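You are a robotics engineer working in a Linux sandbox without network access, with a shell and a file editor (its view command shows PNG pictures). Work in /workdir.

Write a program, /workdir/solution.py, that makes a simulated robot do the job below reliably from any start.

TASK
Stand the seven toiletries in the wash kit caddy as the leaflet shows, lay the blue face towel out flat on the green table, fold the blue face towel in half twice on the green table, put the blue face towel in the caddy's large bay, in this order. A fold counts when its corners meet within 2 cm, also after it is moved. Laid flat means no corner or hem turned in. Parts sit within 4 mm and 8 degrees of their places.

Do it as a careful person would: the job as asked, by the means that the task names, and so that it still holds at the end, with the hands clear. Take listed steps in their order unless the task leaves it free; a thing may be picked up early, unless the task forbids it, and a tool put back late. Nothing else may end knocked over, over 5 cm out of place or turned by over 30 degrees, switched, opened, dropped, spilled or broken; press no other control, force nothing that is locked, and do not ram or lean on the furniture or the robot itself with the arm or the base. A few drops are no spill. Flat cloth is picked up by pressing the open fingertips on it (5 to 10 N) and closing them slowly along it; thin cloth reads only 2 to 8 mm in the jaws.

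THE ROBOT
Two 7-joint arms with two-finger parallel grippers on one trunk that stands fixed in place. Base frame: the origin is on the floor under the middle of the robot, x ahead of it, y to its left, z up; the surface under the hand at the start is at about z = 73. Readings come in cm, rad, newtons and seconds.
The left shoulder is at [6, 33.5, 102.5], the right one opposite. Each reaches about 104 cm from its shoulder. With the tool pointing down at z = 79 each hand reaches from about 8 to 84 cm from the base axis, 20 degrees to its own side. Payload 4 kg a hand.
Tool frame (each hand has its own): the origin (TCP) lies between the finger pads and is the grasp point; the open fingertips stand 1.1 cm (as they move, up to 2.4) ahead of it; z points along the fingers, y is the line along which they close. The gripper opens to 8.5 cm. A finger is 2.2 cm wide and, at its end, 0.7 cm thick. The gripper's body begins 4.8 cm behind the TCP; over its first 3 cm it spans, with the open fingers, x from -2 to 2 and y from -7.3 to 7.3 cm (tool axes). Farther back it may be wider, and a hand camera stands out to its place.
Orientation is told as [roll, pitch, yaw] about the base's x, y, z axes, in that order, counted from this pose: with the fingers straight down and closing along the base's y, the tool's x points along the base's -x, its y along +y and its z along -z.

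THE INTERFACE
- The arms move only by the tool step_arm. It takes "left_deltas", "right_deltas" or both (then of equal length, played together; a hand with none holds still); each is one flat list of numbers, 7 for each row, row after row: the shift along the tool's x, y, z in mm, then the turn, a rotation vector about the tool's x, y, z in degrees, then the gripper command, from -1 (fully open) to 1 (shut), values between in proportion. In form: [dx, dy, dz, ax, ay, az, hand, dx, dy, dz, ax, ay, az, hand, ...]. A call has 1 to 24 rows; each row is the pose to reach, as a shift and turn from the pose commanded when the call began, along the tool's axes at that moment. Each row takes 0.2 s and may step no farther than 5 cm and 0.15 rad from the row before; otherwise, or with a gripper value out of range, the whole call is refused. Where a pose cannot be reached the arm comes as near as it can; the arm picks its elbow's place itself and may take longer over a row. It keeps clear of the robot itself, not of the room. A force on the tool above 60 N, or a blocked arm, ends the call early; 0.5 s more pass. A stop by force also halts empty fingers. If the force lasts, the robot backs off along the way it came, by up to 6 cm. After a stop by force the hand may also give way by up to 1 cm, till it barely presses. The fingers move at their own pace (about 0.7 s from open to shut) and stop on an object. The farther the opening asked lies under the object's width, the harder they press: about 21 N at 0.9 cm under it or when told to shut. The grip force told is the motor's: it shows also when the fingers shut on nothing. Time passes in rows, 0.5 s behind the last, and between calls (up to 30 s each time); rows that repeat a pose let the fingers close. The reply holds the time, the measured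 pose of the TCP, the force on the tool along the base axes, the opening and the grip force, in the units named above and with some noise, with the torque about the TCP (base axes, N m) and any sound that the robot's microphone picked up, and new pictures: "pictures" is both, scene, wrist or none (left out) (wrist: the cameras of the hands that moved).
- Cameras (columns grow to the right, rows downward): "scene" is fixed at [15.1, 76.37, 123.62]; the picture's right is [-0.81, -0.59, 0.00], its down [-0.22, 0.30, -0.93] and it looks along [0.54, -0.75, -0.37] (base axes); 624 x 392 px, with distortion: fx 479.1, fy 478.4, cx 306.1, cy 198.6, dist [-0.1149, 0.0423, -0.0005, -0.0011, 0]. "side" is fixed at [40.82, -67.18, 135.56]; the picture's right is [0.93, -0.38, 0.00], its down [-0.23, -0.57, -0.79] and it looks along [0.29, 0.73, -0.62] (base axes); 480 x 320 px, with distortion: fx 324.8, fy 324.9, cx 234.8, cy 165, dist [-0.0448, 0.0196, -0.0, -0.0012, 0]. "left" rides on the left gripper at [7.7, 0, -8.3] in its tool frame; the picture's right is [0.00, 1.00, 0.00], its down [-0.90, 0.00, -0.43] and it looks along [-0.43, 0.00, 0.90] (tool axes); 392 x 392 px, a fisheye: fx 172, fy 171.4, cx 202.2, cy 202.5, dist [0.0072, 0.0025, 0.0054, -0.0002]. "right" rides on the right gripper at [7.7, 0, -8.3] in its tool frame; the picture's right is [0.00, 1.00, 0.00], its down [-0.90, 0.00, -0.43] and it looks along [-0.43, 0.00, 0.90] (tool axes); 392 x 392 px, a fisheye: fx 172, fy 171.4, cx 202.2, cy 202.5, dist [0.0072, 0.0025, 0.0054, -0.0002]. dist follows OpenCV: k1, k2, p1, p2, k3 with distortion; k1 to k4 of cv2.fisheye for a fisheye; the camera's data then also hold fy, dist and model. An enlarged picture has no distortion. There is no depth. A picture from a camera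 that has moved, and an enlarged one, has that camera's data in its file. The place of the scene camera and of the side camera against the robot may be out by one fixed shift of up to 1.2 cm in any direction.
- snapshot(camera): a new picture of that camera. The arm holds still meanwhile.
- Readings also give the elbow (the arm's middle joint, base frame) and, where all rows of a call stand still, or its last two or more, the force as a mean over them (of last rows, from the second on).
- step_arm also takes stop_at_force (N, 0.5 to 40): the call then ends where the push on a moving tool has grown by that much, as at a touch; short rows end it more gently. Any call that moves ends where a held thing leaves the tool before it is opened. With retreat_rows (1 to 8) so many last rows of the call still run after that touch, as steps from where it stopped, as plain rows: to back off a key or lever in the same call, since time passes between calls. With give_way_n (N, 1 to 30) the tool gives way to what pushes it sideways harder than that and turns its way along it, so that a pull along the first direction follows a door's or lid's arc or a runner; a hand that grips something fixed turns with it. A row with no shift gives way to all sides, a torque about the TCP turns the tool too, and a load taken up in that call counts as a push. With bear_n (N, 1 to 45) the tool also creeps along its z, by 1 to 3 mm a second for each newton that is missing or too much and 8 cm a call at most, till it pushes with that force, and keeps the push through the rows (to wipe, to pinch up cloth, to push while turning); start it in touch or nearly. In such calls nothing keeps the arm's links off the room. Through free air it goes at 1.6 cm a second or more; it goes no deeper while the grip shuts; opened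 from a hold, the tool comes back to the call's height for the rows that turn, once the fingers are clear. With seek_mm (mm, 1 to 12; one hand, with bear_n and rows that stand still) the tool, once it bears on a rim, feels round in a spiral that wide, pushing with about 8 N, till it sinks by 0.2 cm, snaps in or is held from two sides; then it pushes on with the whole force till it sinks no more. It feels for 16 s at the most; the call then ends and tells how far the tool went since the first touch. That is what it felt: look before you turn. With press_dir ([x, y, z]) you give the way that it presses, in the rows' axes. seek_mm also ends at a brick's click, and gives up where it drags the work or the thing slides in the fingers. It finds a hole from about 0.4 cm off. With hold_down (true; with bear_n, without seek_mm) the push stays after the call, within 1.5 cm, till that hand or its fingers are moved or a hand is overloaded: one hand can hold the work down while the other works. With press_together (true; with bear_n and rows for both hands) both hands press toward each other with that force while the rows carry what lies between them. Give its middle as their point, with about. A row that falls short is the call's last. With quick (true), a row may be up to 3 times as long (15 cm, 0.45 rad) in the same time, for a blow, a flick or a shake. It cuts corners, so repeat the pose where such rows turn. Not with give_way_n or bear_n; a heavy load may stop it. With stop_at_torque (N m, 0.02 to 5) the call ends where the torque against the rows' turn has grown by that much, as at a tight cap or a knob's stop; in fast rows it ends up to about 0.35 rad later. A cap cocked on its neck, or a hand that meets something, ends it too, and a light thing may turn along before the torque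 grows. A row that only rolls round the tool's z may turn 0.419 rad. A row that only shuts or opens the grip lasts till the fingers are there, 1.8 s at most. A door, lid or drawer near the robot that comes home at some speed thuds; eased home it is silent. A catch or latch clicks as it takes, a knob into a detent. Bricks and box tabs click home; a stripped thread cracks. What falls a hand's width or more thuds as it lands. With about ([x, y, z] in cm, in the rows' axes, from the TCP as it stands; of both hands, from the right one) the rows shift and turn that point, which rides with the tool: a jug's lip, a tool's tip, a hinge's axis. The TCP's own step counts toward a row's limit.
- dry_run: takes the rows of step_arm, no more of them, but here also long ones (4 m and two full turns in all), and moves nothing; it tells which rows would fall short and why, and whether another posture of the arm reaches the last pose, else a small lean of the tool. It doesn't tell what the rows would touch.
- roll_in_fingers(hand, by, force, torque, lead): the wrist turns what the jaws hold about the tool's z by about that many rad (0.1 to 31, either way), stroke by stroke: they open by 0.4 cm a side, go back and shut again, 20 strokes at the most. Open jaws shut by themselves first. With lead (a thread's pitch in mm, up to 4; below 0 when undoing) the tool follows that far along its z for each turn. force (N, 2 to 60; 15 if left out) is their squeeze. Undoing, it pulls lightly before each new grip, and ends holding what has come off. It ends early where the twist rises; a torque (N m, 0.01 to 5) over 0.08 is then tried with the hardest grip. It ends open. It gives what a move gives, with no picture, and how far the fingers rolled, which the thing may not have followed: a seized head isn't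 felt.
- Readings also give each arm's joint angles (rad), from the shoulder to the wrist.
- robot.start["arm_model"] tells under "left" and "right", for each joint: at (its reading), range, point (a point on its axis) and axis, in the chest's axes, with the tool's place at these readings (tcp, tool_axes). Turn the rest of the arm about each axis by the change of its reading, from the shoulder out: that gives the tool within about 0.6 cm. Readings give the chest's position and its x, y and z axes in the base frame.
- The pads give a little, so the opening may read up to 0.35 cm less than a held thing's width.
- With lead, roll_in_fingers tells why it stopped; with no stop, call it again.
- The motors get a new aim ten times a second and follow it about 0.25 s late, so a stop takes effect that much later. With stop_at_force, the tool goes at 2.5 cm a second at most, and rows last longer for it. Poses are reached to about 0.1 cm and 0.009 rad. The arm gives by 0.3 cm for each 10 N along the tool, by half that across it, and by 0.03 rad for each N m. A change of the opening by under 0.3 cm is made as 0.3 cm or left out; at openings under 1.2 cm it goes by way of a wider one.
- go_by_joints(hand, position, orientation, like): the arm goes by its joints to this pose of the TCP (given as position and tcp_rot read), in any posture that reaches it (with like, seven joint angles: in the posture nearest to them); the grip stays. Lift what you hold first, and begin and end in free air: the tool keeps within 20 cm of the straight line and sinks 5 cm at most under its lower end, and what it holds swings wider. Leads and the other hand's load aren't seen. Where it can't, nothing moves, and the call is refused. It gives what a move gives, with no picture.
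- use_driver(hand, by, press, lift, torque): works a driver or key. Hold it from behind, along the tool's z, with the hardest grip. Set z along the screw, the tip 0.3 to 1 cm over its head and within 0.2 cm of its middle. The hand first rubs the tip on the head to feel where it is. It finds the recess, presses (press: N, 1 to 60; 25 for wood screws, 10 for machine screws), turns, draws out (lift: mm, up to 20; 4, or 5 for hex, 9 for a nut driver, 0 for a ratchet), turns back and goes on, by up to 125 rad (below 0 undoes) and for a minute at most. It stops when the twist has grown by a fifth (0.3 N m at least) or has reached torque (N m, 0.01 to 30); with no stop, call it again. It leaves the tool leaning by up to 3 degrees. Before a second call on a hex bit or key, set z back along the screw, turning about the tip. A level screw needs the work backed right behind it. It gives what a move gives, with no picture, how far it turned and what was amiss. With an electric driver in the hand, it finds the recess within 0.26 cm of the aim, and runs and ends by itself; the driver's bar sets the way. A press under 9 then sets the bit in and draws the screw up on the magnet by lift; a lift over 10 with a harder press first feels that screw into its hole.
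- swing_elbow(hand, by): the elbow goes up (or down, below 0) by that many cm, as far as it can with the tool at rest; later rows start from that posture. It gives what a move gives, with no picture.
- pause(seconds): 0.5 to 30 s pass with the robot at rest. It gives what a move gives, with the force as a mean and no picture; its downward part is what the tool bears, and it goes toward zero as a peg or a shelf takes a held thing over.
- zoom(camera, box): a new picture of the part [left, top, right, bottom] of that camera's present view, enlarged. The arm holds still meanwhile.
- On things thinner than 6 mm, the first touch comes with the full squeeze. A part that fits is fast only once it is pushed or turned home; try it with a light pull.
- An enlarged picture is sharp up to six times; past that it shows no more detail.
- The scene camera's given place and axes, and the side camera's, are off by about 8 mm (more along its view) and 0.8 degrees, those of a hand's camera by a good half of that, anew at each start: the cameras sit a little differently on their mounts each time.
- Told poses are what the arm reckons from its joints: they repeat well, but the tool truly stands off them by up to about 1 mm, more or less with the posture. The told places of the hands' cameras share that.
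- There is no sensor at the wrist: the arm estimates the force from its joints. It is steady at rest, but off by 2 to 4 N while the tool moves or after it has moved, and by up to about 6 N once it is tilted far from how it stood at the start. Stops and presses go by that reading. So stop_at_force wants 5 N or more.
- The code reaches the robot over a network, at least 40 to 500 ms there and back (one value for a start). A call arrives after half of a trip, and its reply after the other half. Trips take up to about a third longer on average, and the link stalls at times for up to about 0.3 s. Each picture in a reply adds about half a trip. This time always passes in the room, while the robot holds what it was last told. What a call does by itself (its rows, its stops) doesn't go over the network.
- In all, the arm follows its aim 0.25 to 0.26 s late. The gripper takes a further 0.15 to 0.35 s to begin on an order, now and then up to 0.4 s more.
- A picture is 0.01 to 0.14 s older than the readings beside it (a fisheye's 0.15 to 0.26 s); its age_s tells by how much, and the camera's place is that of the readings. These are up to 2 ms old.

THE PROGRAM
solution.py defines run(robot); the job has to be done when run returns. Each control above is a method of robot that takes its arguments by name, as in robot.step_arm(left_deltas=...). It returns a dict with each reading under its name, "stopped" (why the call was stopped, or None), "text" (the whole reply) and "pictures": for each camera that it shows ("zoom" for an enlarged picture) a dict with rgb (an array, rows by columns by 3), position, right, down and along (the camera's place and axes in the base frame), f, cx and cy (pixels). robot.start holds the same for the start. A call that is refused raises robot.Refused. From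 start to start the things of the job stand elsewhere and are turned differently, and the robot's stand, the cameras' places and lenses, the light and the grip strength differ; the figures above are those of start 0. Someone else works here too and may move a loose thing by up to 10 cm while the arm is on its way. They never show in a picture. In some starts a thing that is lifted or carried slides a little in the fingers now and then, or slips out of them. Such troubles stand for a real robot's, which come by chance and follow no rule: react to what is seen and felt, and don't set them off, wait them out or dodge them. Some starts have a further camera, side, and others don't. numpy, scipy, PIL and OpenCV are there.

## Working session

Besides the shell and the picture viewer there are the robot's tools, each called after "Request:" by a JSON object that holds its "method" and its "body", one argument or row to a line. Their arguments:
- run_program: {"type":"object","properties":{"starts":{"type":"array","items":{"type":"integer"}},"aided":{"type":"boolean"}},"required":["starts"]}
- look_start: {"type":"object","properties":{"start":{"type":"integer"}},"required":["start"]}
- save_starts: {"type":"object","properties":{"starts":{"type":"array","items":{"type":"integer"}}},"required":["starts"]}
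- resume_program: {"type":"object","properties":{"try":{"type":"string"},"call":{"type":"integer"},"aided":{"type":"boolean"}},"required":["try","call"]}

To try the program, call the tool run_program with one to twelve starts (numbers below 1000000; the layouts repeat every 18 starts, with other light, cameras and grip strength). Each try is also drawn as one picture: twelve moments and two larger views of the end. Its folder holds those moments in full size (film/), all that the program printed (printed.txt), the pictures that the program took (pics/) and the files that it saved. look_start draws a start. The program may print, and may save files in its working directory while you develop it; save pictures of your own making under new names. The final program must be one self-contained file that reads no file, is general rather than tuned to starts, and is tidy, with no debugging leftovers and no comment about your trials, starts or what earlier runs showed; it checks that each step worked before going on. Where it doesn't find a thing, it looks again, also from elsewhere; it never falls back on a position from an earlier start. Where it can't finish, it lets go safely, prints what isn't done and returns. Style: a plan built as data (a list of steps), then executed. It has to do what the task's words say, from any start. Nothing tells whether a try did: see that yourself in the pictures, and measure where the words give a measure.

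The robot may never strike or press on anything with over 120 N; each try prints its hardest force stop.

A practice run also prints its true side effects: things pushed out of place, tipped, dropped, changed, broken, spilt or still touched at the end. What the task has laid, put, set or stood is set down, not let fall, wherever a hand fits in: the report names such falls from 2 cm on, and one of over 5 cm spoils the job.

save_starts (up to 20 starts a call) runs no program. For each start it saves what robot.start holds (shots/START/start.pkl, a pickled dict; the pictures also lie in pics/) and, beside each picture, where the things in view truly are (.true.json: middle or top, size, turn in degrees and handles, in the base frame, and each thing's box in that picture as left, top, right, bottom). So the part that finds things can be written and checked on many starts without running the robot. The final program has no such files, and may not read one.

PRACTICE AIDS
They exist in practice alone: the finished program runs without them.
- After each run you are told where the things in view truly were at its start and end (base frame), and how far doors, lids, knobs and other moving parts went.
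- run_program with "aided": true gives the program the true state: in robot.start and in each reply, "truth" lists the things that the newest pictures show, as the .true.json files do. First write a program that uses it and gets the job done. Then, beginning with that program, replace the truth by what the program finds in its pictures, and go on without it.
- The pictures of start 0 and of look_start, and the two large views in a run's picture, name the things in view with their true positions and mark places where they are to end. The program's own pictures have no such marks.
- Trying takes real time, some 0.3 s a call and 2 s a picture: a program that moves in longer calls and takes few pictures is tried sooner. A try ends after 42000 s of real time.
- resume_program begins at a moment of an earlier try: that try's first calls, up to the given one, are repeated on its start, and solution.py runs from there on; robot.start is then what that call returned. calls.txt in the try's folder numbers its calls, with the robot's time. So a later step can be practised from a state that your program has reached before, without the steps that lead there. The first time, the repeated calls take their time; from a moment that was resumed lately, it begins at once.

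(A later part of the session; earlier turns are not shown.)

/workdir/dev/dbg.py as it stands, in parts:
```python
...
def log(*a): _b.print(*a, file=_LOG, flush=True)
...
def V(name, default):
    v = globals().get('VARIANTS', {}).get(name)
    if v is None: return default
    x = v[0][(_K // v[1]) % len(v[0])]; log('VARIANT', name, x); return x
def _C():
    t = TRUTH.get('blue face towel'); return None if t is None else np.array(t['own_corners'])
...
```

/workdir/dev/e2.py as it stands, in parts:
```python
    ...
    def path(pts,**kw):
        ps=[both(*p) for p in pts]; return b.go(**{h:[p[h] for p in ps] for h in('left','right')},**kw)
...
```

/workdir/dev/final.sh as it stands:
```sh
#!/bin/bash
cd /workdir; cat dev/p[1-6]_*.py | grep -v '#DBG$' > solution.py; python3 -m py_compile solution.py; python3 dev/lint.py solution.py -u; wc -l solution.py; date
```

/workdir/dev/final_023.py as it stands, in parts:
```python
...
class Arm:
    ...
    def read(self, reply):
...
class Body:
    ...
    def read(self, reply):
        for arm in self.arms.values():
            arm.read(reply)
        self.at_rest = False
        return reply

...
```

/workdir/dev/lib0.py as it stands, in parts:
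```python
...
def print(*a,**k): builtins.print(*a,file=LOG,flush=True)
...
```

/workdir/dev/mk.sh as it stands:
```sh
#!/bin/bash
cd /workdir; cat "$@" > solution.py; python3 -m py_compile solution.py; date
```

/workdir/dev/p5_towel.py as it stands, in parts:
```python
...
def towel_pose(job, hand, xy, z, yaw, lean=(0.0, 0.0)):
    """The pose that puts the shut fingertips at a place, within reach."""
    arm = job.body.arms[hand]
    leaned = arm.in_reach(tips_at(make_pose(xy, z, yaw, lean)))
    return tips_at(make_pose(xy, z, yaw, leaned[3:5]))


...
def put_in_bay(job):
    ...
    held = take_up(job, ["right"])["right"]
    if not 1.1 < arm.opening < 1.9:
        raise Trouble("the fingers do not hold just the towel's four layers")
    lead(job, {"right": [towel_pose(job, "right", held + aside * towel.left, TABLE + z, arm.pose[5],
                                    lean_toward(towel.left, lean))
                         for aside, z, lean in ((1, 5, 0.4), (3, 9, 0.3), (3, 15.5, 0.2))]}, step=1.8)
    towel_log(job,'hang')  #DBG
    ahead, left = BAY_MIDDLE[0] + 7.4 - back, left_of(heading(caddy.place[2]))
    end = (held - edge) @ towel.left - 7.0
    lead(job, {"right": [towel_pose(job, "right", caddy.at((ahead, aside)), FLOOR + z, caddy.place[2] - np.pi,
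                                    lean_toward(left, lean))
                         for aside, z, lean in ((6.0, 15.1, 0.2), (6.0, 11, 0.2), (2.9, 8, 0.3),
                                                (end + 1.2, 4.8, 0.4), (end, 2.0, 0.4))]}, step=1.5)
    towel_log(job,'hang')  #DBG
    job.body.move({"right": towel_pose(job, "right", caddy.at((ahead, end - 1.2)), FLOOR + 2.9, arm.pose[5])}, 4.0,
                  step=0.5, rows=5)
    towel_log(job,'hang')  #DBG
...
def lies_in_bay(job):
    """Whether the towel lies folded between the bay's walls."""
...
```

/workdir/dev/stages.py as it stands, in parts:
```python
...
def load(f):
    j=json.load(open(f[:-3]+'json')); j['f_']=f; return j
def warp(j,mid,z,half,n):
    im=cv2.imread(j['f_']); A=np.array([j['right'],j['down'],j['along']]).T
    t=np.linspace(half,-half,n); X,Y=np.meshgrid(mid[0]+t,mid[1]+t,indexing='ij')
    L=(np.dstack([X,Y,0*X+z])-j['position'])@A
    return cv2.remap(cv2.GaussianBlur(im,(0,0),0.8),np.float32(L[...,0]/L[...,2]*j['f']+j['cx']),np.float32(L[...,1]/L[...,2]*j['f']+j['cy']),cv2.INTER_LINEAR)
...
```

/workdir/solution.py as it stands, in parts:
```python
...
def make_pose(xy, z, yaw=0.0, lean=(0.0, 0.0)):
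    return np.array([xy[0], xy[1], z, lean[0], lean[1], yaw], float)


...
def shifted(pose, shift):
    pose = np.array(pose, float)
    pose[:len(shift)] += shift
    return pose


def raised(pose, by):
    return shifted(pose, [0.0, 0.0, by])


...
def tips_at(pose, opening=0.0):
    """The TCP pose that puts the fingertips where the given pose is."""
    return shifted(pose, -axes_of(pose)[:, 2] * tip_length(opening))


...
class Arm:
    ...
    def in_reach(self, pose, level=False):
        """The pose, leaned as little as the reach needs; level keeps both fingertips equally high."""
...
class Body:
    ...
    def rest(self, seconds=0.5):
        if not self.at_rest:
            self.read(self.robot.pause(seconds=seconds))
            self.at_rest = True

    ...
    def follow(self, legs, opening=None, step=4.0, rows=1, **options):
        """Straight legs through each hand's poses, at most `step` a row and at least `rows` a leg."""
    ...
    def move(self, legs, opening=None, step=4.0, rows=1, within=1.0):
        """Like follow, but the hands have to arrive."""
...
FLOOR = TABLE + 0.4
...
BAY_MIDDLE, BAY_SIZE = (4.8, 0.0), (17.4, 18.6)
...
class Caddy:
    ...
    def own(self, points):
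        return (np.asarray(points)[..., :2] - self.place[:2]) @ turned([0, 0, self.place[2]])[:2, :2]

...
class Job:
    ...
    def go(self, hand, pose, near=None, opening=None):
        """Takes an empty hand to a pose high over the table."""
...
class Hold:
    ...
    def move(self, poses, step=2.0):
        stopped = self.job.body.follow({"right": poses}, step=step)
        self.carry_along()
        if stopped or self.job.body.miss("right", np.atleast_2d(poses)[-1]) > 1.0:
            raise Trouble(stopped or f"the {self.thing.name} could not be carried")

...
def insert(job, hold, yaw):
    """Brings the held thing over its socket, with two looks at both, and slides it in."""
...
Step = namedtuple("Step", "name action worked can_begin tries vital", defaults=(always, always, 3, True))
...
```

View /workdir/dev/a.png

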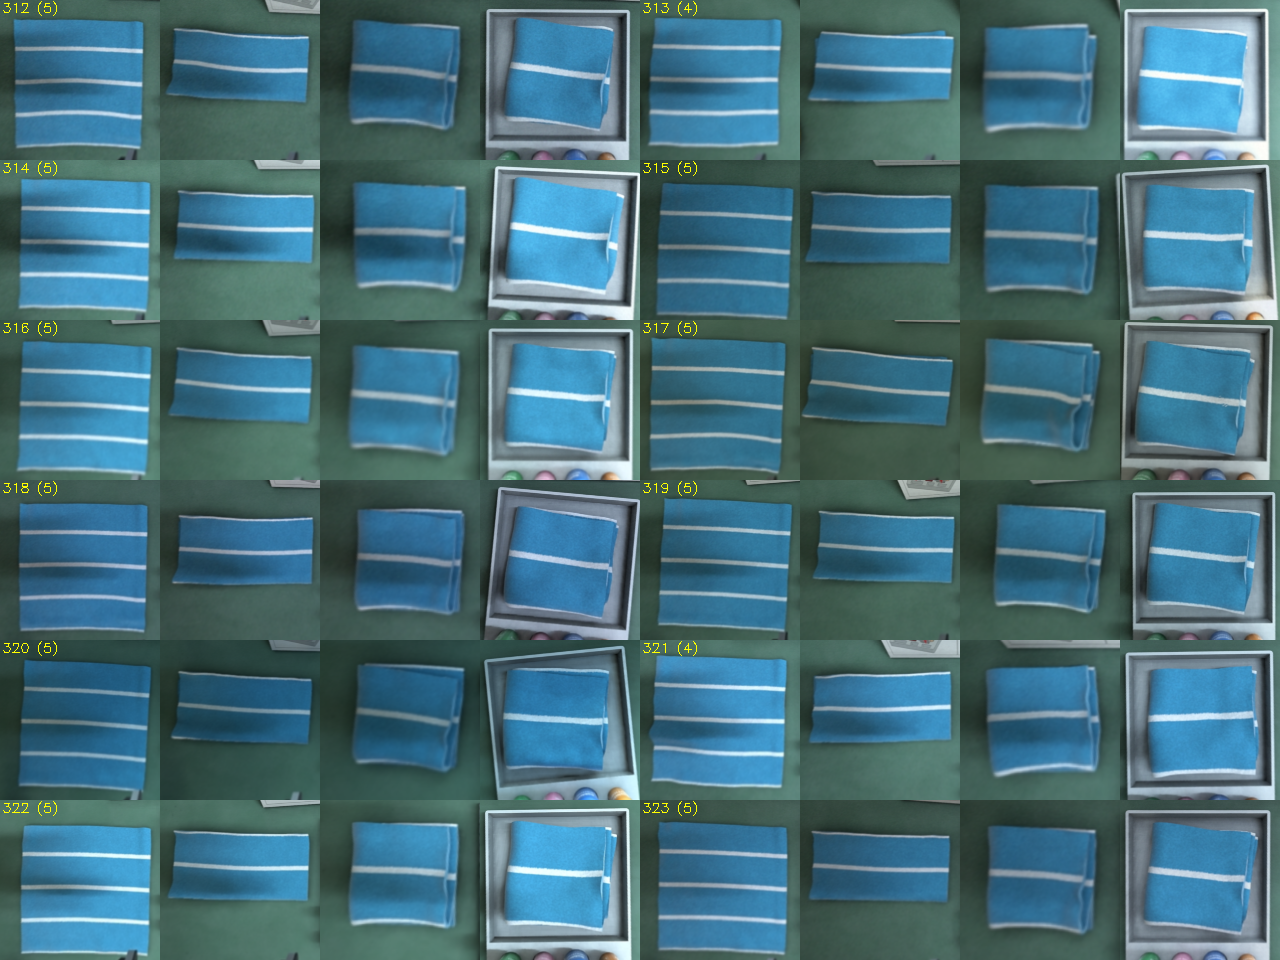

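```bash
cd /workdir
cat > dev/t32.py <<'E'
import sys; sys.argv=['x','022']
exec(open('dev/stages.py').read().split('rows=[]')[0])
def pics(r): return [load(f) for f in sorted(glob.glob(r+'/pics/*_zoom.png'),key=lambda f:int(f.split('/')[-1].split('_')[0]))]
rows=[]
for r in ('runs/023_start313','runs/023_start316'):
    J=pics(r)
    idx=[i for i,(a,b) in enumerate(zip(J,J[1:])) if abs(a['position'][2]-104)<2 and abs(b['position'][2]-104)<2 and abs(a['position'][1]-b['position'][1]-34)<3]
    i=idx[-2]; a,b=J[i],J[i+1]; mid=(np.array(a['position'])+b['position'])[:2]/2-[2,0]; c=mid+[8,-13]
    T=[warp(J[idx[-3]+1],c,73.4,7,220),cv2.resize(cv2.imread(J[i-1]['f_']),(220,220)),warp(J[i-1],c,73.4,7,220),warp(b,c,73.4,7,220),warp(J[idx[-1]+1],c,73.4,7,220)]
    rows.append(np.hstack(T))
cv2.imwrite('dev/a.png',np.vstack(rows))
E
python3 dev/t32.py; python3 - <<'E'
import glob,re,numpy as np
np.set_printoptions(precision=1,suppress=True,floatmode='fixed',sign=' ')
def nums(s): return np.array([float(x) for x in re.findall(r'-?\d+\.?\d*',s)])
for r in sorted(glob.glob('runs/01[69]_*')):
    n=0;h=None
    for l in open(r+'/log.txt'):
        if l.startswith('GRIPS'): g=l[6:].strip()
        if not l.startswith('TOWEL'): continue
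        m=re.search(r'c2 \[(.*?)\] d0 \[(.*?)\] d1 \[(.*?)\] d3 \[(.*?)\]',l); c2,d0,d1,d3=[nums(m[i]) for i in (1,2,3,4)]
        if 'lay_out' in l: n+=1
        elif 'hang fold_away' in l: h=(c2,d0,d1,d3)
        elif 'fold_away' in l and h: print(r[-3:],n,'R',d1[:2],'L',(d0-d3)[:2],'lower moved',np.array([c2[0]-h[0][0],(c2+d3-h[0]-h[3])[0]]),g)
E
```

```text
246 2 R [-0.4 -0.8] L [ 0.5 -1.2] lower moved [ 0.2  0.1] [0.64, 0.32]
247 2 R [-0.1 -0.2] L [ 0.5 -0.8] lower moved [ 0.1  0.3] [0.43, 0.55]
248 2 R [-0.1 -0.5] L [ 1.1 -0.7] lower moved [ 0.2  0.3] [0.44, 0.56]
249 1 R [-0.3 -0.8] L [ 0.1 -0.6] lower moved [ 0.5 -0.0] [0.45, 0.6]
250 2 R [-0.2 -0.6] L [ 0.9 -0.9] lower moved [ 0.2  0.2] [0.6, 0.44]
251 1 R [-0.2 -1.0] L [ 0.2 -0.5] lower moved [ 0.4  0.3] [0.59, 0.56]
252 2 R [-0.2 -0.6] L [ 0.9 -1.1] lower moved [ 0.2  0.1] [0.49, 0.61]
253 2 R [-0.1 -0.6] L [ 0.2 -0.9] lower moved [ 0.2  0.2] [0.41, 0.57]
254 2 R [ 0.1 -0.7] L [ 1.3 -1.2] lower moved [ 0.3  0.7] [0.48, 0.6]
255 2 R [-0.5 -0.7] L [ 0.8 -1.2] lower moved [ 0.0  0.2] [0.55, 0.28]
256 2 R [-0.1 -0.9] L [ 0.7 -0.8] lower moved [ 0.1  0.3] [0.64, 0.44]
257 2 R [-0.2 -0.7] L [ 0.7 -1.0] lower moved [ 0.1  0.0] [0.64, 0.4]
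282 2 R [-0.2 -0.7] L [ 0.3 -1.1] lower moved [ 1.6  0.2] [0.4, 0.28]
283 2 R [-0.2 -0.9] L [ 1.1 -0.9] lower moved [ 0.3  0.1] [0.56, 0.59]
284 2 R [-0.3 -0.5] L [ 0.9 -1.0] lower moved [ 0.4  0.1] [0.49, 0.49]
285 1 R [-0.2 -0.8] L [ 0.2 -0.8] lower moved [ 0.9  0.0] [0.83, 0.43]
286 2 R [-0.1 -0.5] L [-0.2 -1.2] lower moved [ 0.1  0.1] [0.5, 0.61]
287 2 R [ 0.0 -0.5] L [ 0.4 -0.8] lower moved [ 1.5 -0.2] [0.45, 0.45]
288 2 R [-0.3 -0.7] L [ 0.8 -1.0] lower moved [ 2.1 -0.1] [0.6, 0.6]
289 2 R [-0.1 -0.3] L [ 0.5 -0.6] lower moved [ 0.5  0.4] [0.44, 0.4]
290 2 R [ 0.0 -0.3] L [ 0.6 -1.3] lower moved [ 0.1 -0.0] [0.43, 0.43]
291 3 R [-0.4 -0.8] L [ 1.2 -0.6] lower moved [ 0.2  0.0] [0.59, 0.63]
292 2 R [-0.2 -0.7] L [ 0.8 -0.9] lower moved [ 0.1  0.3] [0.53, 0.55]
293 2 R [ 0.2 -0.3] L [ 0.7 -0.8] lower moved [ 0.1  0.2] [0.44, 0.41]
```

View /workdir/dev/a.png

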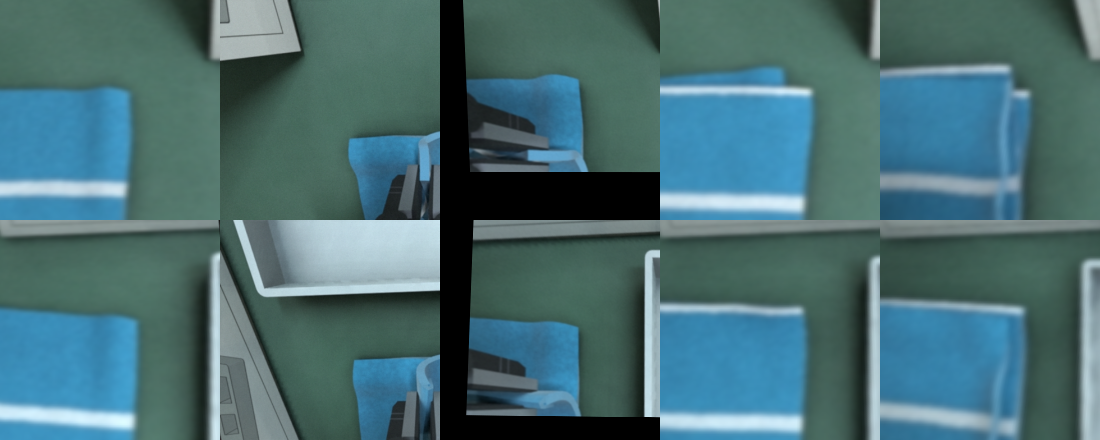

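```bash
cd /workdir
cat dev/e12.py
```

```text
_MODEL={'left': {'at': [0.34872, 0.6154, -0.34348, 0.9252, 0.196, 1.62682, 2.51851], 'range': [[-3.05433, 3.05433], [-2.19911, 2.19911], [-3.05433, 3.05433], [0.03491, 2.53073], [-3.05433, 3.05433], [-2.04204, 2.04204], [-3.05433, 3.05433]], 'point': [[6.0, 33.0, -12.84], [6.18, 33.5, 0.0], [17.81, 29.95, 17.18], [28.86, 25.3, 34.48], [45.4, 12.68, 35.8], [53.99, 6.51, 36.41], [54.0, 6.48, 19.66]], 'axis': [[0.0, 0.0, -1.0], [0.3417, 0.9398, 0.0], [0.5425, -0.1972, 0.8166], [0.5802, 0.7909, -0.1944], [0.8117, -0.5813, 0.0573], [0.5823, 0.813, 0.0001], [0.001, -0.0006, -1.0]], 'slides': [False, False, False, False, False, False, False], 'tcp': [54.01, 6.47, 5.46], 'tool_axes': [[-1.0, -0.0015, -0.001], [-0.0015, 1.0, -0.0006], [0.001, -0.0006, -1.0]]}, 'right': {'at': [-0.83898, 0.58556, -1.51599, 1.53414, 0.58521, 1.57097, 2.47627], 'range': [[-3.05433, 3.05433], [-2.19911, 2.19911], [-3.05433, 3.05433], [0.03491, 2.53073], [-3.05433, 3.05433], [-2.04204, 2.04204], [-3.05433, 3.05433]], 'point': [[6.0, -33.0, -12.84], [5.6, -33.36, 0.0], [12.9, -42.44, 17.53], [20.34, -50.67, 35.42], [36.4, -37.38, 35.77], [44.72, -30.82, 35.77], [44.71, -30.81, 19.03]], 'axis': [[0.0, 0.0, 1.0], [0.744, 0.6682, 0.0], [-0.3693, 0.4112, -0.8334], [-0.5152, 0.6557, 0.5519], [-0.7864, -0.6177, -0.0002], [-0.6177, 0.7864, -0.0005], [-0.0004, 0.0004, 1.0]], 'slides': [False, False, False, False, False, False, False], 'tcp': [44.72, -30.82, 4.82], 'tool_axes': [[-1.0, -0.0006, -0.0004], [-0.0006, 1.0, -0.0003], [0.0004, -0.0004, -1.0]]}}
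def run(robot):
    st=dict(robot.pause(seconds=0.5)); st.update({k:v for k,v in robot.start.items() if k.startswith('chest')})
    st.setdefault('chest position',[0,0,102.47]); st.setdefault('chest axes',np.eye(3)); st['arm_model']=_MODEL
    st['pictures']={h:robot.snapshot(camera=h)['pictures'][h] for h in HANDS}; robot.start=st
    job=Job(robot); body=job.body; arm=job.right
    def see(tag):
        robot.snapshot(camera='right'); robot.snapshot(camera='scene'); c=_C()[[2,1,0,3]]
        _b.print(tag,(c-c[0]).ravel()[3:],'3d',round(np.linalg.norm(c[3]-c[0]),2),'top',TRUTH['blue face towel']['top_z'])
        return c
    c=see('start')
    def press(xy,to=None,n=6,opening=0.0):
        p=towel_pose(job,'right',xy,FLOOR+3.6,-np.pi)
        job.go('right',raised(p,9),-np.pi,opening); body.move({'right':p},step=2)
        body.follow({'right':raised(p,-2.0)},step=.3,stop_at_force=n); z=arm.pose[2]
        if to is not None: body.follow({'right':shifted(arm.pose,[*(to-xy),0])},step=.3,bear_n=n-2)
        else: body.follow({'right':arm.pose},rows=5,bear_n=n)
        z2=tips_of(arm.pose)[2]
        body.move({'right':raised(arm.pose,9)},step=1); return round(z2-FLOOR,2)
    k=c[3,:2]
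    def nudge(at,by,n=6):
        a=k+at; press(a,a+by,n); see((at,by,n))
    nudge([-2,2],[0,-1]); nudge([-2,1],[0,1])
    nudge([-5,3],[0,-1]); nudge([-5,2],[0,1])
    nudge([-4,5],[0,-1]); nudge([-4,4],[0,1])
    nudge([-3,3],[0,-1.5],9); nudge([-3,1.5],[0,1.5],9)
    nudge([-3,3],[0,-1.5],5)
```

```bash
cd /workdir && cat > dev/e13.py <<'E'

VARIANTS = {'kind': (('edge', 'wall', 'edge'), 1), 'stroke': ((-1.1, 0.0, 1.0, 0.0), 3), 'at': ((5.0, 1.0, 3.0), 1)}
_plan = make_plan
def make_plan(job): return _plan(job) + [Step('exp', _exp, tries=1)]
def _exp(job):
    body, arm, caddy = job.body, job.right, job.caddy
    def see(tag):
        body.rest(); body.robot.snapshot(camera='right'); c = _C()[[2, 1, 0, 3]]
        p = np.column_stack([caddy.own(c) - BAY_MIDDLE, c[:, 2] - FLOOR]); t = TRUTH['blue face towel']
        log('SQ', tag, p[0].round(1), (p - p[0]).ravel()[3:].round(1), 'max', round(np.linalg.norm(p[:, None, :2] - p[None, :, :2], axis=2).max(), 2), 'mid', (caddy.own(t['centre']) - BAY_MIDDLE).round(1), t['top_z'])
        return c
    c = see('start'); s = V('stroke', 0)
    if s:
        p = towel_pose(job, 'right', c[3, :2] + [-4, 3], FLOOR + 3.6, -np.pi)
        job.go('right', raised(p, 9), -np.pi, 0.0); body.move({'right': p}, step=2)
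        body.follow({'right': raised(p, -2.0)}, step=.3, stop_at_force=6)
        body.follow({'right': shifted(arm.pose, [0, s, 0])}, step=.3, bear_n=4)
        body.move({'right': arm.in_reach(raised(arm.pose, 9))}, step=1); see(f'stroke{s}')
    lies_in_bay(job)
    edge, at = V('kind', 0) == 'edge', V('at', 0); way, w = (1.0 if edge else -1.0), 6.0
    def pose(push):
        tips = make_pose(caddy.at((BAY_MIDDLE[0] + at, way * (push - 9.1 - w / 2))), FLOOR + 0.15, caddy.place[2] - (0 if edge else np.pi))
        tips[3:5] = arm.in_reach(tips_at(raised(tips, 1.5), w), level=True)[3:5]
        return tips_at(raised(tips, 1.1 * np.linalg.norm(tips[3:5])), w)
    job.go('right', raised(pose(0), 12), pose(0)[5], w); body.move({'right': raised(pose(0), 3.5)}, step=2)
    body.follow({'right': pose(0)}, step=0.4, stop_at_force=10); see('down')
    for push in (1.0, 1.6, 2.2, 2.8, 3.4) + (() if edge else (4.0, 4.5)):
        body.follow({'right': pose(push)}, step=0.3, stop_at_force=12); see(f"{'edge' if edge else 'wall'}{at} {push}")
    body.follow({'right': pose(push - 1.2)}, step=0.4)
    body.move({'right': arm.in_reach(raised(arm.pose, 9))}, step=1); see('end')
    lies_in_bay(job)
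E
sed 's/end = (held - edge) @ towel.left - 7.0/end = (held - edge) @ towel.left - 7.0 + 0.6 * (V("kind", 0) == "edge")/' dev/p5_towel.py > /tmp/p5x.py
dev/mk.sh dev/p[1-4]_*.py /tmp/p5x.py dev/p6_*.py dev/e13.py dev/dbg.py; python3 dev/lint.py; python3 - <<'E'
import sys; sys.path.insert(0,'dev')
import pickle
with open('runs/019_start286/pics.pkl','rb') as f:
    d=pickle.load(f)
print(d['truth']['blue face towel'].keys())
E
```

```text
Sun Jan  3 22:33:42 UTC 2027
undefined self in top
dict_keys(['name', 'centre', 'corners', 'top_z', 'own_corners', 'lies_open'])
```

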